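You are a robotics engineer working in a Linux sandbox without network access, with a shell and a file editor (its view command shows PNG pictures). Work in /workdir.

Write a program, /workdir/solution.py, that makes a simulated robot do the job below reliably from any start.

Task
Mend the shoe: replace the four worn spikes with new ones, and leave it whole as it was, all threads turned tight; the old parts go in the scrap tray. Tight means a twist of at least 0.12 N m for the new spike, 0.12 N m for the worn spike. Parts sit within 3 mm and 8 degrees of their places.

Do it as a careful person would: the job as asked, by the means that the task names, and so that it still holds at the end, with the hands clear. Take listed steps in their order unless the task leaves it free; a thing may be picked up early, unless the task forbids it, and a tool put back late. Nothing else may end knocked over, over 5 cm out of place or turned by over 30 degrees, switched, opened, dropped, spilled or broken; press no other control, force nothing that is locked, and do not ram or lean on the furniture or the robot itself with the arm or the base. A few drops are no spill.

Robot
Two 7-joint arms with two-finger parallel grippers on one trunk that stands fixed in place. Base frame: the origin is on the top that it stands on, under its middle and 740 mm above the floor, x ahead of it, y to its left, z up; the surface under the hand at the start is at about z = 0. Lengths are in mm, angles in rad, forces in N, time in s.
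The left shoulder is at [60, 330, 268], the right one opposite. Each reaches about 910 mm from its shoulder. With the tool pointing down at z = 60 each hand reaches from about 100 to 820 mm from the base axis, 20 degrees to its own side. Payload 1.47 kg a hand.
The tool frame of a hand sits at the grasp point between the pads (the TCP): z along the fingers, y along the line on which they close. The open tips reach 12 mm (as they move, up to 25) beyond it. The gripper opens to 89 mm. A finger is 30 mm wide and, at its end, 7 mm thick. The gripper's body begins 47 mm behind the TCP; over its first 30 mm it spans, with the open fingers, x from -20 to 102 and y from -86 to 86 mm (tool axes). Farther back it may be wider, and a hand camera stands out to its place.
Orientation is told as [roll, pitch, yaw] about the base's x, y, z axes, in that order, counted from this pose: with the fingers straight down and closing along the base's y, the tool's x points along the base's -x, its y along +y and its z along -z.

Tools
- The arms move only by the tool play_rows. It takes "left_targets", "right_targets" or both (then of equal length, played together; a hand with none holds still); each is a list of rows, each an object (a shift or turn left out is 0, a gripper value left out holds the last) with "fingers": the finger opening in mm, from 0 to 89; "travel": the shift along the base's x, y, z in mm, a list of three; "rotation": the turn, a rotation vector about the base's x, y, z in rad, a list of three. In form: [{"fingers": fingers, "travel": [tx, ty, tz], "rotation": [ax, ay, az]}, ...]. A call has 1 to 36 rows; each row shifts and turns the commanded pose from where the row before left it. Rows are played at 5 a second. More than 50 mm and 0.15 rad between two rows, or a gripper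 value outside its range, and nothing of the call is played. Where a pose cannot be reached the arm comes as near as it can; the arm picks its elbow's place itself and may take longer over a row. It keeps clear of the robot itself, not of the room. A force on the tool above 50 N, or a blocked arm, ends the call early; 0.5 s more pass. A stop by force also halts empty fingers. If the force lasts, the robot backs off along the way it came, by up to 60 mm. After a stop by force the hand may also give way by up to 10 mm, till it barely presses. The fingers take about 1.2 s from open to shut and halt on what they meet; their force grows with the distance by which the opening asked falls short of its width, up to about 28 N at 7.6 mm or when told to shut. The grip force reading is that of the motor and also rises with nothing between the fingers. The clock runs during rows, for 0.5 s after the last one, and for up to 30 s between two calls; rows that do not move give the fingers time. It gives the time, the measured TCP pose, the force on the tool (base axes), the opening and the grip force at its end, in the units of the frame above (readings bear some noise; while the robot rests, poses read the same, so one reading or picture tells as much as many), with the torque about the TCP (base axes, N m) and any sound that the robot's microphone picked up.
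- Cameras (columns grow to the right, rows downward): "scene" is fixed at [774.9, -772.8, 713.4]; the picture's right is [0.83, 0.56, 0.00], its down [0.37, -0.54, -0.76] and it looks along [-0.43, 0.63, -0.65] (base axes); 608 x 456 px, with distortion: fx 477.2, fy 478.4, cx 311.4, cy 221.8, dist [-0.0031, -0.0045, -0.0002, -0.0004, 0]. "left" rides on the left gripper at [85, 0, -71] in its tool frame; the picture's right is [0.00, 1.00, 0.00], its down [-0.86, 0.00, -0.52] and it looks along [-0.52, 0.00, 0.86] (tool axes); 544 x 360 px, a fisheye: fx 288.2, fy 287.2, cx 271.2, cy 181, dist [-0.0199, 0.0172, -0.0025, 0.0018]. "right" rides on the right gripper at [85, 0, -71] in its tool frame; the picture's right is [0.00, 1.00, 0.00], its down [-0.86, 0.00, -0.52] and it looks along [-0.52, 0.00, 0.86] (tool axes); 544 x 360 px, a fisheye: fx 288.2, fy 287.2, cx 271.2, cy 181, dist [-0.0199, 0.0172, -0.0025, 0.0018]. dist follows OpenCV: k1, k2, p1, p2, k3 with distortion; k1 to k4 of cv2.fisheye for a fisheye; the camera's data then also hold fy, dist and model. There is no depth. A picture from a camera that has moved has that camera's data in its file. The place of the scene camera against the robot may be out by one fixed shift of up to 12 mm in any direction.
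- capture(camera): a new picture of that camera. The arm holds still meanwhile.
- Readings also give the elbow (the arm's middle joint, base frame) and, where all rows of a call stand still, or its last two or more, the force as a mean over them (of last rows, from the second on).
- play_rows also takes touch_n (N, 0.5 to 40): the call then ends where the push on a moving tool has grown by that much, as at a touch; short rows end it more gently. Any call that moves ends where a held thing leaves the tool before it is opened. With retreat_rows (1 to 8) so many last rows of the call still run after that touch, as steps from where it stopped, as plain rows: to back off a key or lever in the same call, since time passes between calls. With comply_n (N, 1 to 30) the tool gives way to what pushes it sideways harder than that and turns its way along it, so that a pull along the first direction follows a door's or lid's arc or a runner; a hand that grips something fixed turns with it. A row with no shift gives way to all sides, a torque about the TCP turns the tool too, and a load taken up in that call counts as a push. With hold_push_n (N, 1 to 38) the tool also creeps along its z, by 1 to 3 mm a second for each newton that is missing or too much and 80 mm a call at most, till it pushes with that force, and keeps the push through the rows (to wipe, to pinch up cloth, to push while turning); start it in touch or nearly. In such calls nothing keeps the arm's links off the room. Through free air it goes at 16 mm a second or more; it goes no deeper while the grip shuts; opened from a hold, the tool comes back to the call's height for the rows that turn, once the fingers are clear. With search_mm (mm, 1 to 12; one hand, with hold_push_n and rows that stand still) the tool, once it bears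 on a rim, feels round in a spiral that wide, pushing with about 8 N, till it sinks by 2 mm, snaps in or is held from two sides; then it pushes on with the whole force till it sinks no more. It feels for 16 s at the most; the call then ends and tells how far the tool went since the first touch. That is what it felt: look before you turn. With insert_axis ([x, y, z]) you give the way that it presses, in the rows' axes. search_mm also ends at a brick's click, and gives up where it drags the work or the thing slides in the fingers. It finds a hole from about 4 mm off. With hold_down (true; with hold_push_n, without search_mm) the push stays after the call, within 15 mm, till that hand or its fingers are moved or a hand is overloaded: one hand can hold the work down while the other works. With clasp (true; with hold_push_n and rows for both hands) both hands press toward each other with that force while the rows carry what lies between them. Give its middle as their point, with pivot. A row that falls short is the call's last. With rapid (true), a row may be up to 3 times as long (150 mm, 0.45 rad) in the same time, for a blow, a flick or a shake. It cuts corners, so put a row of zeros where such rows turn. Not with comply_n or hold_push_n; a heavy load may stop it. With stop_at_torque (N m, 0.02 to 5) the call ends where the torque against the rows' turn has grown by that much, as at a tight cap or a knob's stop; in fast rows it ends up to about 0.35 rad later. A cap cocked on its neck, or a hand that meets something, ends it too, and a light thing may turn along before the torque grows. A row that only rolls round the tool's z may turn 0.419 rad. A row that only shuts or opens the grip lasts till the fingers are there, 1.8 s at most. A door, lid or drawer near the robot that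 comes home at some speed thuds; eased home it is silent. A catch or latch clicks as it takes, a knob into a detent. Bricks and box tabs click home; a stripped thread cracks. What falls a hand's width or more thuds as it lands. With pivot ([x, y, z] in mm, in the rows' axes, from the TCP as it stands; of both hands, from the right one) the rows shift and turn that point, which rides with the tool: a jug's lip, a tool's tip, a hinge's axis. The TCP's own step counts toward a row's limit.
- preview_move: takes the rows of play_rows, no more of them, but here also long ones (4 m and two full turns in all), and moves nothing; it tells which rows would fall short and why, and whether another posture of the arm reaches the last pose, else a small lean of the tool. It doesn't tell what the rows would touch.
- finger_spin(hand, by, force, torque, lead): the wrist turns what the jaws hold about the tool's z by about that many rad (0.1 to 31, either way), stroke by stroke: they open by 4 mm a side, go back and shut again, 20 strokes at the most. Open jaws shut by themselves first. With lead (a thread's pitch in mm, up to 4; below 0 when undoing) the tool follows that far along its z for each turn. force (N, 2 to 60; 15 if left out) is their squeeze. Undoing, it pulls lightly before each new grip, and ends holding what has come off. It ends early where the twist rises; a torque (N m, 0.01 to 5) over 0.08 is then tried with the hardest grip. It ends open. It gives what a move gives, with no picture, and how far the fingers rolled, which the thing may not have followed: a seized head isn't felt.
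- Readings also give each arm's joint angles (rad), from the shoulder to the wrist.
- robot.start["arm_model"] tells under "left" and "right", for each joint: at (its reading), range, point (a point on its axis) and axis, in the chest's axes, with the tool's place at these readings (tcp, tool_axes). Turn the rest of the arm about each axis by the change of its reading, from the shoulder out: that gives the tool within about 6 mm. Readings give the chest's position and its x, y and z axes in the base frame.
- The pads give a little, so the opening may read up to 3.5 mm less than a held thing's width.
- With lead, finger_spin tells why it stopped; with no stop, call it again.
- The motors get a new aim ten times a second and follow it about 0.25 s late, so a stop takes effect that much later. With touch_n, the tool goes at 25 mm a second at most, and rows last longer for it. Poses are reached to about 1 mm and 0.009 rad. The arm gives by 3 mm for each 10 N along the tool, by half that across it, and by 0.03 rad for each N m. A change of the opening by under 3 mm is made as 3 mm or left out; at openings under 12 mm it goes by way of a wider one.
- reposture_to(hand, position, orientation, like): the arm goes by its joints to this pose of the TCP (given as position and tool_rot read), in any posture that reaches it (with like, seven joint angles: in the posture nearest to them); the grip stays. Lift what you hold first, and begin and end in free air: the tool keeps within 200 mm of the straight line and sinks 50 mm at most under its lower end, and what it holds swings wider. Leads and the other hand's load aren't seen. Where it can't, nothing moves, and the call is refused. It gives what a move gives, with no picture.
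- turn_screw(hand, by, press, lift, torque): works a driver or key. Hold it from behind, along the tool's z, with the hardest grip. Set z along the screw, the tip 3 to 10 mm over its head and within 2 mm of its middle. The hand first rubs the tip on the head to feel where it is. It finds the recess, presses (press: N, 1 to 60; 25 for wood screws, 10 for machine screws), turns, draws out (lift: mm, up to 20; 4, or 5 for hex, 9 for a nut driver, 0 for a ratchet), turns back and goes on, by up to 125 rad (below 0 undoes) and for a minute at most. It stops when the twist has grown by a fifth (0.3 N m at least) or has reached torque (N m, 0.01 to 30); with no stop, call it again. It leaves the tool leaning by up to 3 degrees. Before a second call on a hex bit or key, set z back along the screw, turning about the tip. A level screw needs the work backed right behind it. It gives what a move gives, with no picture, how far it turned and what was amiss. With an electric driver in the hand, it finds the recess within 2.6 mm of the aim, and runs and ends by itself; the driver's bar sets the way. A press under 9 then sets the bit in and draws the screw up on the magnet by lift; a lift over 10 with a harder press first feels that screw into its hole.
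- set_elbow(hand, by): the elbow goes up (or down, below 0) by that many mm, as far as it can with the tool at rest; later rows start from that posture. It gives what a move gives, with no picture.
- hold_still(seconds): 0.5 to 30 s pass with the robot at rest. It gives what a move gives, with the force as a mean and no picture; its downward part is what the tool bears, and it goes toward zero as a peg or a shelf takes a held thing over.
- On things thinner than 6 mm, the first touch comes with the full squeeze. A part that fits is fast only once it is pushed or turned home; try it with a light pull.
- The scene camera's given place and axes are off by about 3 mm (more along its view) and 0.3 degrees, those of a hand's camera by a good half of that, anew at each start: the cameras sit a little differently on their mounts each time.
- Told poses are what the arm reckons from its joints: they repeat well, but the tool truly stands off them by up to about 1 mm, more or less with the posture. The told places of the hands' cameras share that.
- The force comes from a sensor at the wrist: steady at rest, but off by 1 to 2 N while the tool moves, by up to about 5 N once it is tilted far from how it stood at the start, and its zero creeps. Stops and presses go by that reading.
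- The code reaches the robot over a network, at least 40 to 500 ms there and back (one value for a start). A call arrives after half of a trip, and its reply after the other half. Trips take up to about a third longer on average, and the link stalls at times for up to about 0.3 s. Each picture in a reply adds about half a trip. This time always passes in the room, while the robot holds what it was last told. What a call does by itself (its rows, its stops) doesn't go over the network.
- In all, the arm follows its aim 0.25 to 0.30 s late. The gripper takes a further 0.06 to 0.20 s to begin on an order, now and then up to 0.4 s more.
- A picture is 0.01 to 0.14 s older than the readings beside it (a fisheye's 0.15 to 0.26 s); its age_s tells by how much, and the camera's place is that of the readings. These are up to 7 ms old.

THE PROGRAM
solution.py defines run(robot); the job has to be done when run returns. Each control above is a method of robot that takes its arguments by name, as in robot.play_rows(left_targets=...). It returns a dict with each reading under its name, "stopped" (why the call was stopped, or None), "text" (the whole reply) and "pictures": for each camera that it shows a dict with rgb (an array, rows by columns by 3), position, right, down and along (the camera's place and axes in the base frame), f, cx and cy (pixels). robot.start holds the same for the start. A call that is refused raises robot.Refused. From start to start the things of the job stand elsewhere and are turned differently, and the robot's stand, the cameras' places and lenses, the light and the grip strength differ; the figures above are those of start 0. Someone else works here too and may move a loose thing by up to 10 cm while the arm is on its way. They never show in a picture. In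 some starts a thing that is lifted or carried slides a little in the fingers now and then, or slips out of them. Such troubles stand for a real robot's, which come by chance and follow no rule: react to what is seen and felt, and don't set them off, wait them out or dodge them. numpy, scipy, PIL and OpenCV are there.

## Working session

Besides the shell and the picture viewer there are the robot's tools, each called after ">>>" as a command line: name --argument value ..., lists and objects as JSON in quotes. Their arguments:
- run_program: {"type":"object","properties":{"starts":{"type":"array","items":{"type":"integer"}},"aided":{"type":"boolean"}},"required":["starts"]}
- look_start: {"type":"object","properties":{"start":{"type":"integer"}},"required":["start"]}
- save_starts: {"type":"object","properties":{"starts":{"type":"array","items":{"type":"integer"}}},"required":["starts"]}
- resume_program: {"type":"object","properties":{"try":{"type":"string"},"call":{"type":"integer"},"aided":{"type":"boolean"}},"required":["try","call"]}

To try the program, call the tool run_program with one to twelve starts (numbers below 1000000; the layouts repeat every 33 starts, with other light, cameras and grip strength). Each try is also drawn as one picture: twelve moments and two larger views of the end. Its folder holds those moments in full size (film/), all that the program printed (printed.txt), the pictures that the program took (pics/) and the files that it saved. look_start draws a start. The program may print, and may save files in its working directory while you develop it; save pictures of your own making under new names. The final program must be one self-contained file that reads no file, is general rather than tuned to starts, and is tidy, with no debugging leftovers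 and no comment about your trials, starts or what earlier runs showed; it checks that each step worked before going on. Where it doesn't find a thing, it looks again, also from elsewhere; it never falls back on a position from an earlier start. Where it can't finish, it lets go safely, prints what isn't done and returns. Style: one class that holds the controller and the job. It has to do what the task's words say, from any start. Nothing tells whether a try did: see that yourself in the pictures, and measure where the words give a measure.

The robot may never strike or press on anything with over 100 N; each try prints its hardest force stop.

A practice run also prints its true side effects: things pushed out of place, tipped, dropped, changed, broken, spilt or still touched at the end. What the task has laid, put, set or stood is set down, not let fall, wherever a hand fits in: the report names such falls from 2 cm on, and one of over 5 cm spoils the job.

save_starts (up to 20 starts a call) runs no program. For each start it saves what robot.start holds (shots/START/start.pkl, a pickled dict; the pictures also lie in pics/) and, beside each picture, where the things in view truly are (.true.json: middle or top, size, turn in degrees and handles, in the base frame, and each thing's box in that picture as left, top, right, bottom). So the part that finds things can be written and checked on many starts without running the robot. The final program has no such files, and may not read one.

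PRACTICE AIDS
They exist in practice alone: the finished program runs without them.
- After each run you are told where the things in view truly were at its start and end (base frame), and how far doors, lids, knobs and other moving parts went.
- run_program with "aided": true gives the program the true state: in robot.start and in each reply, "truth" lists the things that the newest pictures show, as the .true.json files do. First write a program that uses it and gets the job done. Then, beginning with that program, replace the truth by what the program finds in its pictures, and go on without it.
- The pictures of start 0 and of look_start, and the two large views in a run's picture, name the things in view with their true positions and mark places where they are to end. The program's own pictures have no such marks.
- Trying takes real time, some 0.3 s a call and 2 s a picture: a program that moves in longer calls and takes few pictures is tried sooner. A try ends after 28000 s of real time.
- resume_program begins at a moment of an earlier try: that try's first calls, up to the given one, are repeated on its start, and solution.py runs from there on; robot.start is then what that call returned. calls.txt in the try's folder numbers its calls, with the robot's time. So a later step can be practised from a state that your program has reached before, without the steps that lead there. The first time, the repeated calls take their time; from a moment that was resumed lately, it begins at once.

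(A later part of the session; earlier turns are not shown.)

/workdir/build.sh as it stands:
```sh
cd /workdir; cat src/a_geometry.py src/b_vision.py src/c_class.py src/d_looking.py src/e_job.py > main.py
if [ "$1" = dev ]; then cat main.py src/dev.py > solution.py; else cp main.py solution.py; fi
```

```bash
cd /workdir; cat src/d_looking.py
```

```text
    # ------------------------------------------------------------------------------------------- looking

    def capture(self, camera):
        time.sleep(0.3)  # a picture is older than the readings
        return read_picture(camera, self.robot.capture(camera=camera)["pictures"][camera], self.corrections[camera])

    def look(self, camera=None):
        view = self.capture(camera or self.hand)
        self.study(view)
        return view

    def look_at(self, point, unlike=(), ranges=(210, 270, 340), hands=None):
        """Bring a hand's camera to see a point, from another side than the views in unlike."""
        hands = hands or self.free_hands()
        options, along = [], np.arange(20.0, 200, 12)
        blockers = np.concatenate([placed(SHOE, self.shoe), STAND])
        posts = [self.balls(hand, self.joints(hand))[self.arms[hand].link < 2] for hand in HANDS]
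        posts = np.concatenate([MAST, *posts])
        for yaw, pitch, roll in product(np.arange(12) * np.pi / 6, (0, -0.3, -0.6, 0.35, 0.8), (0, 0.5, -0.5)):
            tool = tool_pose((0, 0, 0), yaw, pitch, roll)
            way = tool[:3, :3] @ (-0.34, 0, 0.94)
            line = point - along[:, None] * way
            clear = np.minimum(solid_distance(line, blockers), ball_distance(line, posts)) - np.minimum(16, along / 2)
            price = 0.6 * abs(pitch) + 0.8 * abs(roll) + np.clip(-clear.min(), 0, 16) / 2
            price += sum(4 * max(0, 1 - distance(way, unit(point - view.pose[:3, 3])) / 0.7) for view in unlike)
            options += [Record(pose=shifted(tool, point - far * way - tool[:3, :3] @ LENS), price=price + far / 130)
                        for far in ranges]
        self.go(self.plan(options, hands, approach=False))
        return self.look()

    def study(self, view):
        """Bring all that is known of the shoe and the loose things up to date with a view."""
        view.depth = self.depth_map(view)
        self.track_sockets(view)
        for kind in self.boxes:
            self.track_box(view, kind)
        self.track_loose(view, "new")
        self.track_scrap(view)
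        if self.strays():
            self.track_loose(view, "worn")

    def depth_map(self, view):
        """How far each pixel's ray gets before the robot or the shoe is in its way."""
        origin, ways = view.pose[:3, 3], rays(view, coarse_pixels(view))
        balls = [MAST] + [self.balls(hand, self.joints(hand)) for hand in HANDS]
        if self.held:
            balls.append([(*(self.tool() @ self.held.inside)[:3, 3], 18)])
        balls = np.concatenate(balls)
        balls = balls[distance(balls[:, :3], origin) > balls[:, 3] + 22]
        ahead = ways @ (balls[:, :3] - origin).T
        hit = (ahead > 0) & (distance(balls[:, :3], origin) ** 2 - ahead ** 2 < (balls[:, 3] + 4) ** 2)
        depth = np.where(hit, ahead, 9999).min(-1)
        solids = np.concatenate([placed(SHOE, self.shoe), STAND])
        for height in (SOLE - 1, 120, 100, 80, 60, 40):
            far = (height - origin[2]) / np.minimum(ways[..., 2], -1e-3)
            inside = (far > 0) & (solid_distance(origin + far[..., None] * ways, solids) <= 0)
            depth = np.where(inside, np.minimum(depth, far), depth)
        return cv2.resize(depth.astype(np.float32), view.size, interpolation=cv2.INTER_NEAREST)

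    def unhidden(self, view, points, border=8):
        columns, rows = np.clip(project(view, points), 0, np.array(view.size) - 1).astype(int).T
        return in_frame(view, points, border) & (view.depth[rows, columns] > distance(points, view.pose[:3, 3]) - 25)

    def plain_to_see(self, view, point):
        return self.unhidden(view, point + ROUND_ABOUT).all()

    def without_spikes(self, view, known, points):
        """A mask less the pixels that spikes at these points take up."""
        known = known.astype(np.uint8)
        for point in points:
            if in_frame(view, point, -60):
                pixels = project(view, point + 1.3 * SHAPES["new"].points).astype(np.int32)
                cv2.fillConvexPoly(known, cv2.convexHull(pixels), 0)
        return known > 0

    def spike_patch(self, view, kind, point):
        others = [other for other in self.loose[kind] + [self.socket_at(socket) for socket in range(len(SOCKETS))]
                  if distance(other, point) > 22]
        known = view.depth > distance(point, view.pose[:3, 3]) - 25
        return cut_patch(view, kind, pose_at(point), self.without_spikes(view, known, others))

    def track_sockets(self, view):
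        """Note what sits in each socket, then place the shoe and the cameras by all spikes seen so far."""
        found = [(point, kind) for kind in PRONG_TOP
                 for point, area in blobs(view, view.masks[kind], SEATED) if area > 150]
        for socket in range(len(SOCKETS)):
            place = self.socket_at(socket)
            if unit(view.pose[:3, 3] - place)[2] < 0.45 or not self.plain_to_see(view, place):
                continue
            fits = []
            for kind in PRONG_TOP:
                start = min([point for point, other in found if other == kind and distance(point, place) < 20],
                            key=lambda point: distance(point, place), default=None)
                for point in () if start is None else (start, place):
                    patch = self.spike_patch(view, kind, place)
                    fit = best_fit([patch], kind, spun(pose_at(point), 2), (8, 8, 0, 0, 0, 0, 1))
                    fits.append((fit.misfit, kind, fit.pose[:3, 3]))
                    if fit.misfit < 0.15:
                        break
            misfit, kind, point = min(fits, key=lambda fit: fit[0], default=(1, None, None))
            if misfit < 0.45:
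                self.seen[socket] = kind
            if misfit < 0.17 and self.state.get(socket) not in ("empty", "started", "amiss"):
                error = 0.2 + distance(point, view.pose[:3, 3]) / 400 + 5 * misfit
                self.sightings.append(Record(camera=view.camera, told=view.told, socket=socket, error=error,
                                             way=unit(carry(np.linalg.inv(view.pose), point))))
        if self.sightings:
            self.adjust()
            view.pose = view.told @ self.corrections[view.camera]

    def adjust(self):
        cameras = list(self.corrections)
        which, told, ways, sockets, errors = (np.array(column) for column in zip(*(
            (cameras.index(seen.camera), seen.told, seen.way, seen.socket, seen.error) for seen in self.sightings)))
        errors *= np.where(np.arange(len(errors))[::-1] < 12, 1, 1.6)  # the newest share the arm's present error
        mounts = [(7, 0.005) if camera == "scene" else (1.3, 0.003) for camera in cameras]
        slack = np.append((30, 30, 0.1), np.repeat(mounts, 3))

        def unpacked(values):
            values = values * slack
            return (self.shoe @ pose_at((*values[:2], 0), values[2] * UP),
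                    np.array([pose_at(six[:3], six[3:]) for six in values[3:].reshape(-1, 6)]))

        def misses(values):
            shoe, corrections = unpacked(values)
            poses = told @ corrections[which]
            spikes = carry(shoe, np.c_[SOCKETS[sockets], np.full(len(sockets), SEATED)])
            miss = np.cross(np.einsum("nab,nb->na", poses[:, :3, :3], ways), spikes - poses[:, :3, 3])
            return np.append(miss / errors[:, None], values)

        self.shoe, corrections = unpacked(least_squares(misses, np.zeros(len(slack)), loss="soft_l1", f_scale=2).x)
        self.corrections = dict(zip(cameras, corrections))

    def track_box(self, view, kind):
        """Follow the tray or the block. Either may have been moved, and one view seldom shows all of it."""
        old, middle = self.boxes[kind], SHAPES[kind].points[:, 2].max()
        origin, ground = view.pose[:3, 3], at_height(view, coarse_pixels(view), middle)
        near = (self.within_bench(ground) > 0) & (distance(ground, self.socket_at(3, 0)) < 650)
        known = (full_size(view, near) > 0.5) & (view.depth > full_size(view, distance(ground, origin)) - 25)
        if kind == "tray":
            known &= cv2.dilate(view.masks["worn"].astype(np.uint8), np.ones((5, 5))) == 0

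        def error(pose):
            sight, shown = origin - pose[:3, 3], self.unhidden(view, carry(pose, SHAPES[kind].points)).mean()
            return (1.5 + np.linalg.norm(sight) / 150) / max(unit(sight)[2] * shown ** 2, 0.01)

        def found(patches, point, likely):
            guesses = [pose_at(point, (heading(self.shoe) + k * np.pi / 6) * UP) for k in range(6)]
            guesses += [pose for pose in likely if pose is not None]
            return best_fit(patches, kind, guesses, (60, 60, 0, 0, 0, 0.5, 0), finish=3)

        def settled(patch, pose):
            return fit_pose([patch], kind, pose, (6, 6, 0, 0, 0, 0.1, 0))

        if old is not None and error(old) < 25 and settled(cut_patch(view, kind, old, known), old).misfit > 0.6:
            self.boxes[kind], self.box_patches[kind] = None, []
        spots = [spot for spot in blobs(view, view.masks[kind] & known, middle) if spot[1] > 3500]
        if not spots:
            return
        point = max(spots, key=lambda spot: spot[1])[0]
        new = cut_patch(view, kind, pose_at(point), known)
        fit = found([new], point, [old])
        new.error, new.misfit = error(fit.pose) * (1 + 4 * fit.misfit), fit.misfit
        if new.misfit > 0.25 or new.error > 120:
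            return
        patches = [new]
        if self.box_patches[kind]:
            best = self.box_patches[kind][0]
            both = found(self.box_patches[kind] + [new], fit.pose[:3, 3], [old, fit.pose]).pose
            now, then = settled(new, both), settled(best, both)
            if (max(now.misfit - new.misfit, then.misfit - best.misfit) < 0.1
                    and distance(now.pose[:3, 3], then.pose[:3, 3]) < new.error + best.error):
                patches, fit = patches + self.box_patches[kind], now if new.error < 1.3 * best.error else then
        self.boxes[kind], self.box_patches[kind] = fit.pose, sorted(patches, key=lambda patch: patch.error)[:3]

    def spikes_about(self, view, kind):
        """The spikes of one kind in a view that are neither in the shoe nor in the hand, as (point, floor)."""
        origin = view.pose[:3, 3]
        taken = [self.socket_at(socket) for socket in range(len(SOCKETS)) if self.state.get(socket) != "empty"]
        taken += [(self.tool() @ self.held.inside)[:3, 3]] if self.held else []
        share = lambda floor: (origin[2] - floor - STEM_END) / (origin[2] - STEM_END)
        for point, area in blobs(view, view.masks[kind], STEM_END):
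            way = unit(point - origin)
            if way[2] > -0.35 or np.linalg.norm(np.cross(taken - origin, way), axis=1).min() < 18:
                continue
            floor = next(floor for floor in (SOLE, BLOCK_SIZE[2], TRAY_FLOOR, 0.0)
                         if floor in self.floors(origin + share(floor) * (point - origin)))
            point, area = origin + share(floor) * (point - origin), area * share(floor) ** 2
            if 150 < area < 1300 and self.within_bench(point) > 0 and self.unhidden(view, point[None], 0)[0]:
                yield point, floor

    def track_loose(self, view, kind):
        """Renew the list of spikes of one kind that lie about; worn ones have the colour of the block."""
        boxes = np.concatenate([self.box_solid("block") + (0, 0, 0, 0, 0, 5, 0, 0), self.box_solid("tray")])
        found = [point for point, _ in self.spikes_about(view, kind)]
        hidden = [old for old in self.loose[kind]
                  if not self.plain_to_see(view, old) and all(distance(old, point) > 28 for point in found)]
        self.loose[kind] = [point for point in found + hidden
                            if all(distance(point, other) > 15 for other in self.scrapped)
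                            and (kind == "new" or all(outline_distance(point, box) > 0 for box in boxes))]

    def track_scrap(self, view):
        """Renew the list of worn spikes that lie in the tray."""
        def gone(point):
            sight = view.pose[:3, 3] - point
            if np.linalg.norm(sight) > 450 or unit(sight)[2] < 0.6 or not self.plain_to_see(view, point):
                return False
            columns, rows = project(view, point + ROUND_ABOUT).astype(int).T
            return not view.masks["worn"][rows, columns].any()

        self.scrapped = [point for point in self.scrapped if not gone(point)
                         and all(outline_distance(point, tray) < 0 for tray in self.box_solid("tray"))]
        for point, floor in self.spikes_about(view, "worn"):
            if (floor == TRAY_FLOOR and self.strays() and self.plain_to_see(view, point)
                    and all(distance(point, other) > 20 for other in self.scrapped)):
                self.scrapped.append(point)

    def search(self, found, what):
        """Look about, from more and more places, till found() holds."""
        spots = [(x, side * 70) for x in (-200, -40) for side in (1, -1)] + [(70, 0), (200, 0), (-330, 0), (-480, 0)]
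        spots += [(x, side * 240) for x in (-330, -80, 170) for side in (1, -1)] + [(400, 0)]
        spots = list(carry(self.shoe, [(x, y, STEM_END) for x, y in spots]))
        if self.last_place is not None:
            spots = [self.last_place] + sorted(spots, key=lambda spot: distance(spot, self.last_place))
        if not found():
            self.look("scene")
        for spot in spots:
            if found():
                return
            try:
                self.look_at(spot, ranges=(300, 380))
            except self.troubles as trouble:
                print(f"Looking for {what}: {trouble}.")
                self.withdraw()
        if not found():
            raise RuntimeError(f"{what} is nowhere to be seen")

    def locate(self, kind, near, views):
        """The pose of the loose spike nearest to a point, and the height of what it rests on."""
        point = min(self.loose[kind], key=lambda point: distance(point, near), default=None)
        if point is None or distance(point, near) > 45:
            raise RuntimeError("the spike isn't where it was seen")
        patches = [self.spike_patch(view, kind, point) for view in views]
        sights = unit(np.array([point - view.pose[:3, 3] for view in views]))
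        slack = (8, 8, 6 if distance(sights[:, None], sights).max() > 0.3 else 1, 0.3, 0.3, 0.3, 1)
        fit = best_fit(patches, kind, spun(pose_at(point)), slack[:3] + (0.04, 0.04, 0, 1))
        if fit.misfit > 0.065:
            turns = [angle * direction(side) for angle in (TIPPED, 1.0, 1.57, 2.15)
                     for side in np.arange(8) * np.pi / 4] + [(np.pi, 0, 0)]
            guesses = [guess for turn in turns for guess in spun(pose_at(point, turn), 2)]
            toppled = best_fit(patches, kind, guesses, slack)
            if toppled.misfit < 0.8 * fit.misfit - 0.005:
                fit = toppled
        if tilt(fit.pose) < 1.5 * TIPPED:  # so near to upright, it either stands or rests on its rim
            excess = tilt(fit.pose) - TIPPED * round(tilt(fit.pose) / TIPPED)
            righting = pose_at(turn=excess * unit(np.cross(fit.pose[:3, 2], UP) + 1e-9))
            fit.pose[:3, :3] = righting[:3, :3] @ fit.pose[:3, :3]
        low = lowest_point(kind, fit.pose)
        fit.floor = min({0.0, *self.floors(fit.pose[:3, 3])}, key=lambda floor: abs(floor - low))
        if low < fit.floor + 5:
            way = fit.pose[:3, 3] - views[-1].pose[:3, 3]
            fit.pose = shifted(fit.pose, way * (fit.floor - low) / way[2])
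        self.loose[kind] = [fit.pose[:3, 3] if other is point else other for other in self.loose[kind]]
        return fit

    def look_in_hand(self):
        """See whether the new spike has slid or turned between the pads, as far as one camera can tell."""
        view, tool = self.look(), self.tool()
        spike = tool @ self.held.inside
        sight = spike[:3, 3] - view.pose[:3, 3]
        beside = (rays(view, coarse_pixels(view)) * np.linalg.norm(sight) - sight) @ tool[:3, 1]
        between = full_size(view, np.abs(beside) < SPIKE_RADIUS + 1.5) > 0.5  # the pads mirror the spike
        others = self.loose["new"] + [self.socket_at(socket) for socket in self.sockets("tight", "sound")]
        patches = [cut_patch(view, "new", spike, self.without_spikes(view, between, others))]
        axes = np.transpose([unit(np.cross(tool[:3, 1], sight)), tool[:3, 1], unit(sight)])
        slack = (4, 1, 0, 0, 0.1, 0, 1)
        fit = best_fit(patches, "new", spun(spike), slack, axes)
        if fit.misfit > 0.12:
            guesses = [guess for angle in np.arange(1, 12) * np.pi / 6 for guess in spun(shifted(
                pose_at(turn=angle * axes[:, 1]) @ shifted(spike, -spike[:3, 3]), spike[:3, 3]), 2)]
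            turned = best_fit(patches, "new", guesses, slack, axes)
            fit = turned if turned.misfit < 0.6 * fit.misfit else fit
        if fit.misfit < 0.25 and distance(fit.pose[:3, 2], spike[:3, 2]) > 0.24:
            self.held.inside = np.linalg.inv(tool) @ fit.pose
        elif fit.misfit < 0.25 and distance(fit.pose[:3, 3], spike[:3, 3]) > 3:
            self.held.inside = np.linalg.inv(tool) @ shifted(spike, fit.pose[:3, 3] - spike[:3, 3])
```

```bash
cd /workdir; cat src/dev.py; cat lg.sh; sh build.sh dev
```

```text
# ---- development wrapper ----
import pickle, traceback, inspect
np.set_printoptions(precision=2, suppress=True, linewidth=200)
LOG = open("log.txt", "w")
def log(*a): print(*a, file=LOG, flush=True)

class Tap:
    def __init__(s, robot):
        s.robot, s.start, s.Refused, s.n, s.pics = robot, robot.start, robot.Refused, 0, 0
        s.f = open("replies.pkl", "wb"); pickle.dump(dict(robot.start), s.f); s.truth = robot.start.get("truth"); s.time = 0
    def __getattr__(s, name):
        def call(**kw):
            s.n += 1
            who = ">".join([f.function for f in inspect.stack(0)[1:6] if f.function not in ("play", "attempt", "work", "wrapped_")][::-1][-3:])
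            try:
                o = getattr(s.robot, name)(**kw)
            except s.Refused as e:
                log(s.n, who, name, "REFUSED", e); pickle.dump(("refused", str(e), kw), s.f); s.f.flush(); raise
            pickle.dump((name, kw, dict(o)), s.f); s.f.flush()
            if name == "capture":
                s.truth = o.get("truth"); log(s.n, who, "capture", kw["camera"]); return o
            h = kw.get("hand") or ("left" if "left_targets" in kw else "right")
            rows = kw.get(h + "_targets")
            what = "" if rows is None else "%dx%s" % (len(rows), {k: np.round(v, 2).tolist() for k, v in rows[0].items() if np.any(np.abs(v) > 0.004) or k == "fingers"})
            extra = [l for l in o["text"].split("\n") if l and not l.startswith(("left_", "right_", "chest", "time", "right joints", "left joints", "truth"))]
            s.time = o["time"]
            log(s.n, who, h[0], what, {k: v for k, v in kw.items() if k not in ("hand", "position", "orientation", "like", h + "_targets")} or "",
                "t", o["time"], "p", o[h + "_position"], "r", o[h + "_tool_rot"], "F", o[h + "_force"], "Tz", o[h + "_torque"][2], "w", o[h + "_grip_width"],
                ("q %s" % o[h + "_joint angles"]) if rows is None else "", [e[:160] for e in extra] or "")
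            return o
        return call

def near_truth(c, name, p):
    T = [t for t in (c.robot.truth or []) if t["name"] == name] if not isinstance(c.robot.truth, dict) else [t for t in c.robot.truth["things"] if t["name"] == name]
    if not T: return ""
    t = min(T, key=lambda t: distance(t["centre"], p))
    return "truth %s tilt %s err %s" % (t["centre"], t.get("tilt"), np.array(p) - t["centre"])

def after(name, fn):
    old = getattr(Cobbler, name)
    def wrapped_(c, *a, **k):
        r = old(c, *a, **k); fn(c, r, *a); return r
    setattr(Cobbler, name, wrapped_)

after("study", lambda c, r, v: log("   shoe", c.shoe[:2, 3], "%.2f" % np.degrees(heading(c.shoe)), "".join((c.seen.get(k) or "-")[0] for k in range(8)), len(c.sightings),
      "tray", None if c.boxes["tray"] is None else (c.boxes["tray"][:2, 3], round(np.degrees(heading(c.boxes["tray"])))), "block", None if c.boxes["block"] is None else c.boxes["block"][:2, 3],
      "new", [p.round().tolist() for p in c.loose["new"]], "worn", [p.round().tolist() for p in c.loose["worn"]], "scr", len(c.scrapped)))
after("locate", lambda c, r, kind, near, views: log("   locate", len(views), r.pose[:3, 3], "tilt %.0f misfit %.3f floor %s" % (np.degrees(tilt(r.pose)), r.misfit, r.floor), near_truth(c, kind + " spike", r.pose[:3, 3])))
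after("look_in_hand", lambda c, r: log("   inside", c.held.inside[:3, 3], "axis", c.held.inside[:3, 2], near_truth(c, "new spike", (c.tool() @ c.held.inside)[:3, 3])))
_attempt = Cobbler.attempt
def attempt(c, name, action):
    log("==", name); n = c.failures[name]; _attempt(c, name, action)
    if c.failures[name] > n: log("== FAILED")
Cobbler.attempt = attempt
_print = print
def print(*a, **k):
    if k: return _print(*a, **k)
    _print(*a, file=LOG, flush=True)
    if not str(a[0]).endswith(tuple("%d." % i for i in range(9)) + ("tray.", "ready.", "sole.")) or str(a[0]).startswith(("Done", "Not", " ")): _print(*a)

def run(robot):
    tap = Tap(robot)
    try:
        Cobbler(tap).work()
    except Exception:
        traceback.print_exc(); log(traceback.format_exc())
    _print("sim time", tap.time, "calls", tap.n, "cpu %.0f" % time.process_time())
# lg.sh run from to : compact log
sed -n "$2,$3p" runs/$1/log.txt | grep -v -E "^(Fetching|Starting|Laying|Unscrewing|Getting|Tight)" | sed -E 's/shoe .* new \[/new [/; s/ worn \[\] scr [0-9]//; s/travel><genexpr>>swing/sw/; s/look>capture capture/LOOK/; s/; the commanded pose.*//; s/\.0([],])/\1/g; s/ Tz [-0-9.]+//; s/stopped in row ([0-9]+) .... ?t? hand.: /STOP \1 /; s/the force on the tool changed by as much as was asked/touch/; s/ r \[[^]]*\]//' | cut -c1-${4:-210}
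```

>>> run_program --starts '[121,119]' --aided true

```text
start 121: the program ran to its end; ended at 1709 s after 677 calls; force stops 1, the hardest at 70 N; side effects: none; picture: runs/024_start121/film.png
truly, at the start (base frame, mm): new spike middle [89.0, -163.0, 7.0], turned -53.0 degrees; new spike middle [217.0, 130.0, 141.0], turned -90.0 degrees; new spike middle [162.0, 78.0, 141.0], turned -90.0 degrees; new spike middle [69.0, 122.0, 7.0], turned 14.0 degrees; new spike middle [167.0, -22.0, 141.0], turned -90.0 degrees; new spike middle [218.0, -22.0, 141.0], turned -90.0 degrees; new spike middle [272.0, -314.0, 11.0], turned -50.0 degrees; worn spike middle [186.0, 176.0, 140.0], turned -90.0 degrees; worn spike middle [158.0, 130.0, 140.0], turned -90.0 degrees; worn spike middle [218.0, 78.0, 140.0], turned -90.0 degrees; worn spike middle [193.0, -72.0, 140.0], turned -90.0 degrees; scrap top [218.0, 247.0, 4.0], turned 38.0 degrees; scrap tray middle [218.0, 247.0, 15.0], turned 38.0 degrees
truly, at the end (base frame, mm): new spike middle [132.0, -33.0, 12.0], turned -15.0 degrees; new spike middle [218.0, 78.0, 141.0], turned -149.0 degrees; new spike middle [217.0, 130.0, 141.0], turned -90.0 degrees; new spike middle [162.0, 78.0, 141.0], turned -90.0 degrees; new spike middle [193.0, -72.0, 141.0], turned -23.0 degrees; new spike middle [167.0, -22.0, 141.0], turned -90.0 degrees; new spike middle [218.0, -22.0, 141.0], turned -90.0 degrees; new spike middle [158.0, 130.0, 141.0], turned -7.0 degrees; worn spike middle [225.0, 232.0, 10.0], turned 135.0 degrees; worn spike middle [211.0, 286.0, 10.0], turned -110.0 degrees; worn spike middle [189.0, 250.0, 10.0], turned 81.0 degrees; worn spike middle [249.0, 275.0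, 10.0], turned 155.0 degrees; scrap top [218.0, 248.0, 4.0], turned 38.0 degrees; duct tape middle [590.0, -500.0, 24.0], turned -90.0 degrees
  That failed: there is no free way for the arm.
  That failed: no hand can get there.
  That failed: no hand can get there.
  That failed: no hand can get there.
  That failed: a finger met something beside the spike.
  That failed: the hand met something on its way.
  That failed: stopped (right hand): the force on the tool passed its limit at 70 N (the readings are from after the stop); the commanded pose is now the measured one.
  That failed: no hand can get there.
  That failed: no hand can get there.
  That failed: no hand can get there.
  That failed: no hand can get there.
  That failed: no hand can get there.
  That failed: no hand can get there.
  That failed: no hand can get there.
  That failed: no hand can get there.
  That failed: no hand can get there.
  That failed: no hand can get there.
  That failed: no hand can get there.
  That failed: no hand can get there.
  That failed: no hand can get there.
  That failed: no hand can get there.
  That failed: no hand can get there.
  That failed: no hand can get there.
Checking the work.
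Not done: socket 8 is empty.
sim time 1709.0 calls 677 cpu 431

start 119: the program ran to its end; ended at 991 s after 467 calls; force stops 0; side effects: none; picture: runs/024_start119/film.png
truly, at the start (base frame, mm): new spike middle [230.0, 62.0, 7.0], turned 5.0 degrees; new spike middle [-38.0, 165.0, 7.0], turned -151.0 degrees; new spike middle [387.0, 292.0, 141.0], turned -135.0 degrees; new spike middle [311.0, 294.0, 141.0], turned -135.0 degrees; new spike middle [301.0, 134.0, 7.0], turned 175.0 degrees; new spike middle [244.0, 220.0, 141.0], turned -135.0 degrees; new spike middle [280.0, 184.0, 141.0], turned -135.0 degrees; new spike middle [374.0, 223.0, 7.0], turned -175.0 degrees; worn spike middle [397.0, 347.0, 140.0], turned -135.0 degrees; worn spike middle [345.0, 334.0, 140.0], turned -135.0 degrees; worn spike middle [351.0, 255.0, 140.0], turned -135.0 degrees; worn spike middle [227.0, 166.0, 140.0], turned -135.0 degrees; scrap top [502.0, 446.0, 4.0], turned -135.0 degrees; scrap tray middle [502.0, 446.0, 15.0], turned -135.0 degrees
truly, at the end (base frame, mm): new spike middle [345.0, 334.0, 141.0], turned 59.0 degrees; new spike middle [397.0, 347.0, 141.0], turned -98.0 degrees; new spike middle [387.0, 292.0, 141.0], turned -135.0 degrees; new spike middle [311.0, 294.0, 141.0], turned -135.0 degrees; new spike middle [351.0, 255.0, 141.0], turned -111.0 degrees; new spike middle [244.0, 220.0, 141.0], turned -135.0 degrees; new spike middle [280.0, 184.0, 141.0], turned -135.0 degrees; new spike middle [227.0, 166.0, 141.0], turned -159.0 degrees; worn spike middle [504.0, 496.0, 10.0], turned 60.0 degrees; worn spike middle [555.0, 447.0, 10.0], turned -122.0 degrees; worn spike middle [463.0, 433.0,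 10.0], turned 180.0 degrees; worn spike middle [506.0, 443.0, 10.0], turned 106.0 degrees; scrap top [503.0, 446.0, 4.0], turned -135.0 degrees
  That failed: the fingers didn't close on a spike's rim.
Checking the work.
Done: 4 spikes replaced and tight, the worn ones are in the tray.
sim time 991.4 calls 467 cpu 129
```

```bash
cd /workdir; sh build.sh; grep -n "^==\|That failed" runs/024_start121/log.txt | cut -c1-120 | head -70
```

```text
1:== getting ready
25:== unscrewing the worn spike in socket 1
50:== laying worn spike 1 in the tray
63:== fetching a new spike for socket 1
83:== starting a new spike in socket 1
120:== unscrewing the worn spike in socket 5
145:== laying worn spike 2 in the tray
158:== fetching a new spike for socket 5
184:== fetching a new spike for socket 5
205:== starting a new spike in socket 5
227:  That failed: there is no free way for the arm.
232:== FAILED
233:== starting a new spike in socket 5
245:== fetching a new spike for socket 5
264:== starting a new spike in socket 5
301:== unscrewing the worn spike in socket 6
332:== laying worn spike 3 in the tray
346:== fetching a new spike for socket 6
364:  That failed: no hand can get there.
370:== FAILED
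371:== fetching a new spike for socket 6
389:  That failed: no hand can get there.
395:== FAILED
396:== fetching a new spike for socket 6
414:  That failed: no hand can get there.
420:== FAILED
421:== fetching a new spike for socket 6
439:  That failed: a finger met something beside the spike.
446:== FAILED
447:== fetching a new spike for socket 6
470:== starting a new spike in socket 6
480:== fetching a new spike for socket 6
498:== starting a new spike in socket 6
508:  That failed: the hand met something on its way.
515:== FAILED
516:== starting a new spike in socket 6
520:  That failed: stopped (right hand): the force on the tool passed its limit at 70 N (the readings are from after the
527:== FAILED
528:== starting a new spike in socket 6
537:== fetching a new spike for socket 6
555:== starting a new spike in socket 6
593:== unscrewing the worn spike in socket 8
619:== laying worn spike 4 in the tray
634:== fetching a new spike for socket 8
667:  That failed: no hand can get there.
673:== FAILED
674:== fetching a new spike for socket 8
694:  That failed: no hand can get there.
700:== FAILED
701:== fetching a new spike for socket 8
718:  That failed: no hand can get there.
725:== FAILED
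726:== fetching a new spike for socket 8
743:  That failed: no hand can get there.
749:== FAILED
750:== fetching a new spike for socket 8
767:  That failed: no hand can get there.
773:== FAILED
774:== fetching a new spike for socket 8
795:  That failed: no hand can get there.
801:== FAILED
802:== fetching a new spike for socket 8
821:  That failed: no hand can get there.
827:== FAILED
828:== fetching a new spike for socket 8
845:  That failed: no hand can get there.
851:== FAILED
852:== fetching a new spike for socket 8
869:  That failed: no hand can get there.
875:== FAILED
```

```bash
cd /workdir; grep -n "^==\|That failed" runs/024_start119/log.txt | cut -c1-120 | head -70
```

```text
1:== getting ready
23:== unscrewing the worn spike in socket 1
47:== laying worn spike 1 in the tray
59:== fetching a new spike for socket 1
74:  That failed: the fingers didn't close on a spike's rim.
81:== FAILED
82:== fetching a new spike for socket 1
102:== fetching a new spike for socket 1
124:== starting a new spike in socket 1
133:== fetching a new spike for socket 1
155:== starting a new spike in socket 1
163:== fetching a new spike for socket 1
181:== starting a new spike in socket 1
217:== unscrewing the worn spike in socket 5
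248:== laying worn spike 2 in the tray
261:== fetching a new spike for socket 5
282:== starting a new spike in socket 5
290:== fetching a new spike for socket 5
309:== starting a new spike in socket 5
345:== unscrewing the worn spike in socket 6
369:== laying worn spike 3 in the tray
382:== fetching a new spike for socket 6
404:== starting a new spike in socket 6
442:== unscrewing the worn spike in socket 8
467:== laying worn spike 4 in the tray
480:== fetching a new spike for socket 8
506:== starting a new spike in socket 8
515:== fetching a new spike for socket 8
537:== starting a new spike in socket 8
546:== fetching a new spike for socket 8
569:== starting a new spike in socket 8
577:== fetching a new spike for socket 8
595:== starting a new spike in socket 8
633:== checking the work
```

```bash
cd /workdir; sh lg.sh 024_start121 158 300 230
```

```text
== fetching a new spike for socket 5
124 <genexpr>>swing>reposture r   t 301.6 p [386.4, -133.2, 189.5] F [0.4, 0, 0.2] w 36.0 q [0.169, -0.48, 0.511, 2.677, -0.183, 0.63, -0.552] 
125 <genexpr>>swing>reposture r   t 304.1 p [218.3, 78.3, 225.6] F [0.5, 0.2, 0.1] w 36.0 q [0.712, -0.115, 0.473, 2.162, 0.059, 1.079, -0.675] 
126 <genexpr>>swing>reposture r   t 307.9 p [109.4, -54.9, 189.6] F [0.5, 0.1, 0] w 36.0 q [1.248, -0.653, 0.138, 2.719, 0.094, 1.068, -2.354] 
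127 look_at>LOOK right
   new [[89, -164, 7], [118, -51, 7], [263, -307, 23]]
   locate 1 [117.32 -51.66   7.  ] tilt 0 misfit 0.055 floor 0.0 truth [118, -51, 7] tilt 0 err [-0.68 -0.66  0.  ]
128 fetch>shove r 1x{'fingers': 0}  t 321.6 p [109.5, -54.9, 189.5] F [0.5, 0.1, -0.2] w 0.0  
129 <genexpr>>swing>reposture r   t 327.4 p [198.3, 206, 392.9] F [0.6, 0.6, 0.1] w 0.0 q [1.761, -0.215, -0.213, 2.189, -1.461, 0.798, 0.216] 
130 <genexpr>>swing>reposture r   t 330.4 p [264, -116.4, 524.9] F [0.6, 0.4, -0.4] w 0.0 q [2, -0.773, -0.154, 2.121, -1.134, 2.016, 1.899] 
131 <genexpr>>swing>reposture reposture_to REFUSED it found no way there; nothing moved
132 <genexpr>>swing>reposture r   t 339.4 p [163.6, -90.1, 321.7] F [0.7, 0.5, -0.2] w 0.0 q [1.623, -1.134, 0.222, 2.827, -0.728, 1.311, 1.861] 
133 <genexpr>>swing>reposture r   t 341.3 p [95.7, -101.7, 267.4] F [0.8, 0.6, -0.3] w 0.0 q [2.011, -0.401, 0.66, 2.927, -0.955, 1.796, 2.232] 
134 <genexpr>>swing>reposture r   t 343.1 p [43.4, -112.3, 86.9] F [0.6, 0.2, 0.2] w 0.0 q [2.196, -0.143, 0.429, 2.978, -0.974, 1.216, 2.368] 
135 fetch>shove>move r 10x{'travel': [7.53, 4.88, -4.4]} {'touch_n': 10.0} t 348.0 p [119.5, -63.7, 43] F [0.6, 0.5, 0.1] w 0.0  
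136 fetch>shove>feel_toward r 10x{'travel': [-0.08, 0.02, -1.41]} {'touch_n': 3.0} t 351.1 p [118.5, -63.9, 31.2] F [1, 0, 1.9] w 0.0  ["stopped in row 10 (right hand): touch
137 fetch>shove r 7x{'travel': [-2.76, 0.74, 0]} {'touch_n': 12} t 353.4 p [99.2, -59.2, 30.6] F [0.7, 0.1, -0.1] w 0.0  
138 fetch>shove>move r 2x{'travel': [0, 0, 6]} {'touch_n': 10.0} t 354.8 p [98.9, -59.1, 42.8] F [0.7, 0.2, 0.1] w 0.0  
139 fetch>shove>move r 3x{'travel': [6.6, -1.46, 0.03]} {'touch_n': 10.0} t 356.6 p [119, -64.1, 42.5] F [0.8, 0.4, 0.1] w 0.0  
140 fetch>shove>move r 11x{'travel': [-6.87, -4.38, 4.04]} {'touch_n': 10.0} t 361.5 p [42.9, -111.8, 86.7] F [0.8, 0.4, 0.1] w 0.0  
141 <genexpr>>swing>reposture r   t 365.6 p [-202.4, -131.8, 260.1] F [0.8, 0.2, 0] w 0.0 q [2.183, -0.679, 0.627, 2.581, -0.326, 1.079, 1.861] 
142 <genexpr>>swing>reposture r   t 371.1 p [-110.9, -131.5, 294.2] F [0.5, 0.2, 0.2] w 0.0 q [2.173, -1.112, 0.204, 2.738, -0.002, 1.171, -2.002] 
143 <genexpr>>swing>reposture r   t 373.1 p [34.5, -144.7, 186] F [0.4, -0.2, 0.1] w 0.0 q [1.368, -0.915, 0.084, 2.848, 0.258, 1.393, -1.967] 
144 <genexpr>>swing>reposture r   t 374.6 p [109, -54.6, 189.7] F [0.3, 0.1, -0.1] w 0.0 q [1.257, -0.648, 0.129, 2.716, 0.086, 1.072, -2.349] 
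145 fetch>shove>release r 1x{'fingers': 36.0}  t 376.6 p [109, -54.7, 189.5] F [0.3, 0, 0] w 36.0  
== fetching a new spike for socket 5
146 <genexpr>>swing>reposture r   t 379.3 p [245.6, -124.6, 324.4] F [0.7, 0.3, 0.2] w 36.0 q [0.841, -0.763, 0.101, 2.421, -0.112, 1.417, -1.367] 
147 <genexpr>>swing>reposture r   t 381.5 p [88.8, -138.8, 131.8] F [0.6, -0.1, 0.2] w 36.0 q [0.883, -0.719, 0.588, 2.829, 0.302, 1.26, -0.417] 
148 look_at>LOOK right
   new [[89, -163, 7], [108, -49, 7]]
   locate 1 [  88.55 -161.8     7.  ] tilt 0 misfit 0.052 floor 0.0 truth [89, -163, 7] tilt 0 err [-0.45  1.2   0.  ]
149 <genexpr>>swing>reposture r   t 387.3 p [245.3, -124.3, 325.2] F [0.5, 0.2, 0] w 36.0 q [0.853, -0.764, 0.098, 2.421, -0.119, 1.417, -1.356] 
150 <genexpr>>swing>reposture r   t 389.1 p [99, -140.4, 183.3] F [0.5, -0.2, -0.1] w 36.0 q [1.388, -0.848, 0.072, 2.82, -0.038, 1.342, -1.012] 
151 <genexpr>>swing>reposture r   t 391.8 p [88.2, -140.6, 86.8] F [0.5, 0.1, 0.1] w 36.0 q [2.634, -1.094, -1.225, 2.796, -0.862, 1.504, -2.471] 
152 fetch>move r 1x{'travel': [0.35, 0.2, 0.2]} {'touch_n': 10.0} t 392.9 p [88.3, -140.5, 87] F [0.5, 0.1, 0] w 36.0  
153 fetch>LOOK right
   new [[89, -162, 7], [108, -49, 7]]
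   locate 2 [  88.79 -162.68    7.  ] tilt 0 misfit 0.051 floor 0.0 truth [89, -163, 7] tilt 0 err [-0.21  0.32  0.  ]
154 fetch>pick_up>move r 5x{'travel': [0.1, -2.89, -7.52]} {'touch_n': 10.0} t 396.6 p [89.2, -154.6, 49.7] F [0.1, -0.1, 0.1] w 36.0  
155 fetch>pick_up>feel_toward r 14x{'travel': [-0.03, -0.51, -1.36]} {'touch_n': 5} t 400.4 p [88.8, -161.5, 30.5] F [0.3, -0.1, 0.5] w 36.0  
156 fetch>pick_up>shut r 1x{'fingers': 0}  t 402.1 p [88.8, -161.5, 29.7] F [0.3, -0.1, 0.3] w 24.8  
157 fetch>pick_up>withdraw r 6x{'travel': [-0.02, 3.42, 9.4]} {'touch_n': 10.0} t 405.4 p [89.2, -140.7, 86.7] F [0.2, -0.2, 0] w 24.8  
158 look_in_hand>LOOK right
   new [[108, -49, 7]]
   inside [-6.66  0.   21.73] axis [ 0.34 -0.   -0.94] truth [89, -143, 64] tilt 0 err [0.2  1.12 0.  ]
== starting a new spike in socket 5
159 <genexpr>>swing>reposture reposture_to REFUSED it found no way there; nothing moved
160 <genexpr>>swing>reposture reposture_to REFUSED it found no way there; nothing moved
161 <genexpr>>swing>reposture reposture_to REFUSED it found no way there; nothing moved
162 <genexpr>>swing>reposture reposture_to REFUSED it found no way there; nothing moved
163 <genexpr>>swing>reposture reposture_to REFUSED it found no way there; nothing moved
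164 <genexpr>>swing>reposture reposture_to REFUSED it found no way there; nothing moved
165 <genexpr>>swing>reposture reposture_to REFUSED it found no way there; nothing moved
166 <genexpr>>swing>reposture reposture_to REFUSED it found no way there; nothing moved
167 <genexpr>>swing>reposture reposture_to REFUSED it found no way there; nothing moved
168 <genexpr>>swing>reposture reposture_to REFUSED it found no way there; nothing moved
169 <genexpr>>swing>reposture reposture_to REFUSED it found no way there; nothing moved
170 <genexpr>>swing>reposture reposture_to REFUSED it found no way there; nothing moved
171 <genexpr>>swing>reposture reposture_to REFUSED it found no way there; nothing moved
172 <genexpr>>swing>reposture reposture_to REFUSED it found no way there; nothing moved
173 <genexpr>>swing>reposture reposture_to REFUSED it found no way there; nothing moved
174 <genexpr>>swing>reposture reposture_to REFUSED it found no way there; nothing moved
175 <genexpr>>swing>reposture reposture_to REFUSED it found no way there; nothing moved
176 <genexpr>>swing>reposture reposture_to REFUSED it found no way there; nothing moved
177 <genexpr>>swing>reposture reposture_to REFUSED it found no way there; nothing moved
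178 <genexpr>>swing>reposture reposture_to REFUSED it found no way there; nothing moved
  That failed: there is no free way for the arm.
179 back_off>LOOK scene
   new [[108, -49, 7]]
180 back_off>LOOK right
   new [[108, -49, 7]]
== FAILED
== starting a new spike in socket 5
181 <genexpr>>swing>reposture reposture_to REFUSED it found no way there; nothing moved
182 <genexpr>>swing>reposture reposture_to REFUSED it found no way there; nothing moved
183 <genexpr>>swing>reposture r   t 424.0 p [117.6, -22, 296.6] F [0.4, 0, 0.3] w 24.8 q [2.258, -0.895, -1.007, 2.344, -0.014, 1.37, -2.049] 
184 <genexpr>>swing>reposture r   t 426.3 p [308.6, -14.5, 290.5] F [0, 0.5, 0.1] w 24.8 q [1.972, -0.527, -1.183, 2.126, 0.15, 1.285, -2.162] 
185 <genexpr>>swing>reposture r   t 429.0 p [428.1, -149.5, 107] F [0.5, 0, 0.6] w 24.8 q [2.077, -0.251, -1.758, 2.384, 0.141, 0.785, -1.873] 
186 set_aside>put_down>move r 7x{'travel': [-1.42, 2.43, -8.13]} {'touch_n': 10.0} t 432.5 p [418.2, -133.1, 49.7] F [0.2, 0.1, 0.6] w 24.8  
187 set_aside>put_down>feel_toward r 26x{'travel': [-0, 0.02, -1.45]} {'touch_n': 3.0} t 436.8 p [418.8, -133.3, 29.8] F [0.7, -0.1, 0.7] w 24.8  ["stopped in row 17 (right hand): touch
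188 set_aside>put_down>release r 1x{'fingers': 36.0}  t 438.3 p [418.5, -133.3, 29.7] F [0.5, -0.1, 0.2] w 35.6  
189 set_aside>put_down>move r 3x{'travel': [-0.12, 0.26, 6.81]} {'touch_n': 10.0} t 440.0 p [418, -132.2, 50] F [0.2, 0.2, 0.3] w 35.6  
190 set_aside>put_down>withdraw r 5x{'travel': [1.36, -2.35, 7.53]} {'touch_n': 10.0} t 442.6 p [425.3, -144.2, 87.5] F [0.3, 0.1, 0.3] w 35.6  
== fetching a new spike for socket 5
191 <genexpr>>swing>reposture r   t 444.6 p [424.4, -144.4, 133.5] F [0.4, 0.1, 0.3] w 35.6 q [2.272, 0.255, -1.82, 2.396, 0.333, 0.84, -1.876] 
192 look_at>LOOK right
   new [[418, -132, 7], [277, -303, 23], [108, -49, 7]]
   locate 1 [ 417.47 -131.6     7.  ] tilt 0 misfit 0.043 floor 0.0 truth [418, -132, 7] tilt 0 err [-0.53  0.4   0.  ]
193 <genexpr>>swing>reposture r   t 448.0 p [417.4, -131.3, 89.3] F [0.3, -0.2, 0.2] w 35.6 q [1.972, 0.34, -1.459, 2.424, 0.508, 0.747, -1.438] 
194 fetch>move r 1x{'travel': [0.07, -0.3, 0.2]} {'touch_n': 10.0} t 449.1 p [417.4, -131, 89.6] F [0.4, 0, 0.2] w 35.6  
195 fetch>LOOK right
   new [[418, -132, 7], [277, -303, 23], [108, -49, 7]]
   locate 2 [ 417.7 -131.5    7. ] tilt 0 misfit 0.044 floor 0.0 truth [418, -132, 7] tilt 0 err [-0.3  0.5  0. ]
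196 fetch>pick_up>move r 5x{'travel': [0.06, -0.1, -8.02]} {'touch_n': 10.0} t 452.8 p [417.9, -132.6, 49.9] F [0.3, 0, 0.1] w 35.6  
197 fetch>pick_up>move r 1x{'travel': [-0.2, 1.1, -0.4], 'rotation': [-0.01, 0, -0]}  t 453.9 p [418.1, -131.4, 50] F [0.3, 0, 0.3] w 35.6  
198 fetch>pick_up>feel_toward r 14x{'travel': [-0.03, -0.01, -1.46]} {'touch_n': 5} t 457.7 p [417.7, -130.6, 27.9] F [0.5, 0.1, 0.7] w 35.6  
199 fetch>pick_up>shut r 1x{'fingers': 0}  t 459.4 p [417.7, -130.6, 28] F [0.7, 0, 0.4] w 24.8  
200 fetch>pick_up>withdraw r 6x{'travel': [-0.01, -0.05, 10]} {'touch_n': 10.0} t 462.7 p [417.4, -131.3, 88.6] F [0.5, 0, 0.3] w 24.8  
201 look_in_hand>LOOK right
   new [[277, -303, 23], [108, -49, 7]]
   inside [-1.  0. 21.] axis [ 0.  0. -1.] truth [417, -132, 68] tilt 0 err [ 0.44 -0.16 -0.4 ]
== starting a new spike in socket 5
202 <genexpr>>swing>reposture reposture_to REFUSED it found no way there; nothing moved
203 <genexpr>>swing>reposture r   t 466.6 p [428.2, -150.1, 106.6] F [0.5, 0.2, 0.4] w 24.8 q [2.047, -0.281, -1.726, 2.391, 0.093, 0.777, -1.836] 
204 <genexpr>>swing>reposture r   t 468.8 p [217.2, 78.5, 225.7] F [0.4, 0, 0.2] w 24.8 q [2.215, -0.18, -0.962, 2.155, -0.166, 1.096, -1.283] 
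205 insert>move r 5x{'travel': [0.08, -0.04, -8.94]} {'touch_n': 10.0} t 471.5 p [218.1, 78.6, 181.6] F [0.5, 0.2, 0] w 24.8  
206 look_in_hand>LOOK right
   new [[128, -39, 7], [277, -303, 23]]
   inside [-1.  0. 21.] axis [ 0.  0. -1.] truth [219, 78, 160] tilt 0 err [-0.03  0.05  0.61]
207 insert>start_thread>move r 1x{'travel': [-1.43, 0.27, -6.6]} {'touch_n': 10.0} t 473.9 p [216.6, 79.4, 174.3] F [0.3, -0.1, 0.3] w 24.8  
208 insert>start_thread>feel_toward r 11x{'travel': [0.01, -0.05, -1.39]} {'touch_n': 3.0} t 476.4 p [216.9, 79.1, 166.5] F [0.6, -0.3, 0.2] w 24.8  ["stopped in row 8 (right hand): touch
209 insert>start_thread r 2x{} {'hold_push_n': 8, 'search_mm': 5} t 482.7 p [216.7, 78.1, 164.9] F [0.6, 1.6, 0] w 24.8  ['the right tool went since the first touch: [0, -1.1, 0.1]', 'stopped in row 2 (right hand): it sank and bea
210 insert>start_thread r 1x{'travel': [0, 0, -1.5]}  t 483.8 p [216.8, 78.2, 164.9] F [0.2, -0.2, 2.6] w 24.8  
211 insert>start_thread>twist r 15x{'rotation': [0, 0, -0.14], 'travel': [0, 0, -0.07]} {'pivot': [0, 0, -0]} t 487.7 p [219, 78.9, 163.5] F [4.9, 1.4, 2.6] w 24.8  
212 insert>start_thread r 1x{'travel': [0, 0, 1]}  t 488.8 p [219, 78.9, 163.5] F [4.8, 2.5, 0.4] w 24.8  
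213 insert>start_thread>lifts_off r 3x{'travel': [0, 0, 1.3]}  t 490.4 p [218.9, 78.9, 163.6] F [6, 7.5, -8.7] w 24.8  
214 insert>start_thread>lifts_off r 2x{'travel': [0, 0, -3.9]}  t 492.1 p [216.2, 77.8, 162.8] F [0.3, 0, 0.3] w 36.4  
215 insert>tighten>move r 1x{'travel': [0, 0, 5]} {'touch_n': 10.0} t 493.2 p [216.5, 78.3, 168.3] F [0.3, 0.2, 0.1] w 36.4  
216 tighten>roll_back>twist r 7x{'rotation': [0, 0, 0.3], 'travel': [0, 0, 0.14]}  t 495.5 p [216.5, 77.9, 168.1] F [0.6, 0.3, 0] w 36.4  
217 tighten>straddle>move r 1x{'travel': [1.06, 0.44, 7.9], 'rotation': [-0.02, 0, 0.01]} {'touch_n': 10.0} t 496.8 p [217.4, 78.6, 176.5] F [0.6, 0.4, 0.1] w 36.4  
218 tighten>straddle>feel_toward r 14x{'travel': [0.01, -0.02, -1.39]} {'touch_n': 3.0} t 500.1 p [217.6, 78.9, 162.4] F [0.3, -0.3, 1] w 36.4  ["stopped in row 12 (right hand): touch
219 tighten>grip_at>move r 1x{'travel': [-0.04, -0.56, 3.5], 'rotation': [0, -0, -0]} {'touch_n': 10.0} t 501.2 p [217.8, 77.5, 165.7] F [0.4, 0.5, 0.2] w 36.4  
220 tighten>grip_at>shut r 1x{'fingers': 0}  t 502.9 p [217.9, 77.7, 165.6] F [0.4, 0.8, 0.3] w 24.5  
221 insert>tighten>twist r 15x{'rotation': [0, 0, -0.14], 'travel': [0, 0, -0.07]} {'stop_at_torque': 0.1} t 506.9 p [217.7, 77.9, 164.6] F [-0.3, 0.2, 0] w 24.5  
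222 insert>tighten>release r 1x{'fingers': 36.0}  t 508.4 p [218.1, 77.9, 164.6] F [0.4, 0.3, -0.1] w 36.4  
223 grip_at>roll_back>twist r 7x{'rotation': [0, 0, 0.3], 'travel': [0, 0, 0.14]}  t 510.7 p [217.9, 77.8, 164.8] F [0.3, 0.3, 0] w 36.4  
224 tighten>grip_at>move r 1x{'travel': [-0.34, 0.54, 1.1], 'rotation': [-0, 0, -0]} {'touch_n': 10.0} t 511.8 p [217.3, 78.3, 166.7] F [0.3, 0.3, 0.1] w 36.4  
225 tighten>grip_at>shut r 1x{'fingers': 0}  t 513.5 p [217.4, 78.5, 166.6] F [0.9, 1.3, -0.3] w 24.5  
226 insert>tighten>twist r 15x{'rotation': [0, 0, -0.14], 'travel': [0, 0, -0.07]} {'stop_at_torque': 0.1} t 518.6 p [218.4, 78.2, 165.8] F [0.9, 1.5, 1.2] w 24.5  ['stopped in row 15 (right hand): the torque grew by the amount as
227 insert>tighten>release r 1x{'fingers': 36.0}  t 520.1 p [218.5, 78.2, 165.7] F [0.3, 0.3, 0.3] w 36.0  
228 grip_at>roll_back>twist r 7x{'rotation': [0, 0, 0.3], 'travel': [0, 0, 0.14]}  t 522.5 p [218.1, 78.4, 166.5] F [0.3, 0.3, 0.2] w 36.4  
229 tighten>grip_at>shut r 1x{'fingers': 0}  t 524.2 p [217.9, 78.1, 166.4] F [-0.7, -1, 0.4] w 24.5  
230 insert>tighten>twist r 31x{'rotation': [0, 0, -0.03], 'travel': [0, 0, -0.01]} {'stop_at_torque': 0.19} t 528.9 p [218, 78.2, 166.3] F [0.1, 1.1, 0] w 24.5  ['stopped in row 9 (right hand): the torque grew by the amount asked
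231 insert>tighten>release r 1x{'fingers': 36.0}  t 530.4 p [217.9, 78.1, 166.2] F [0.4, 0.2, 0.2] w 36.0  
232 tighten>leave_socket>move r 2x{'travel': [0, 0, 6]} {'touch_n': 10.0} t 531.8 p [217.8, 78.2, 178.6] F [0.2, 0.1, 0.1] w 36.0  
233 leave_socket>roll_back>twist r 1x{'rotation': [0, 0, 0.22], 'travel': [0, 0, 0.1]}  t 532.9 p [217.7, 78.1, 178.2] F [0.3, 0.2, 0.2] w 36.0  
234 tighten>leave_socket>withdraw r 2x{'travel': [0.05, 0.01, 10]} {'touch_n': 10.0} t 534.7 p [217.7, 77.8, 199.1] F [0.2, 0.2, -0.1] w 36.0  
```

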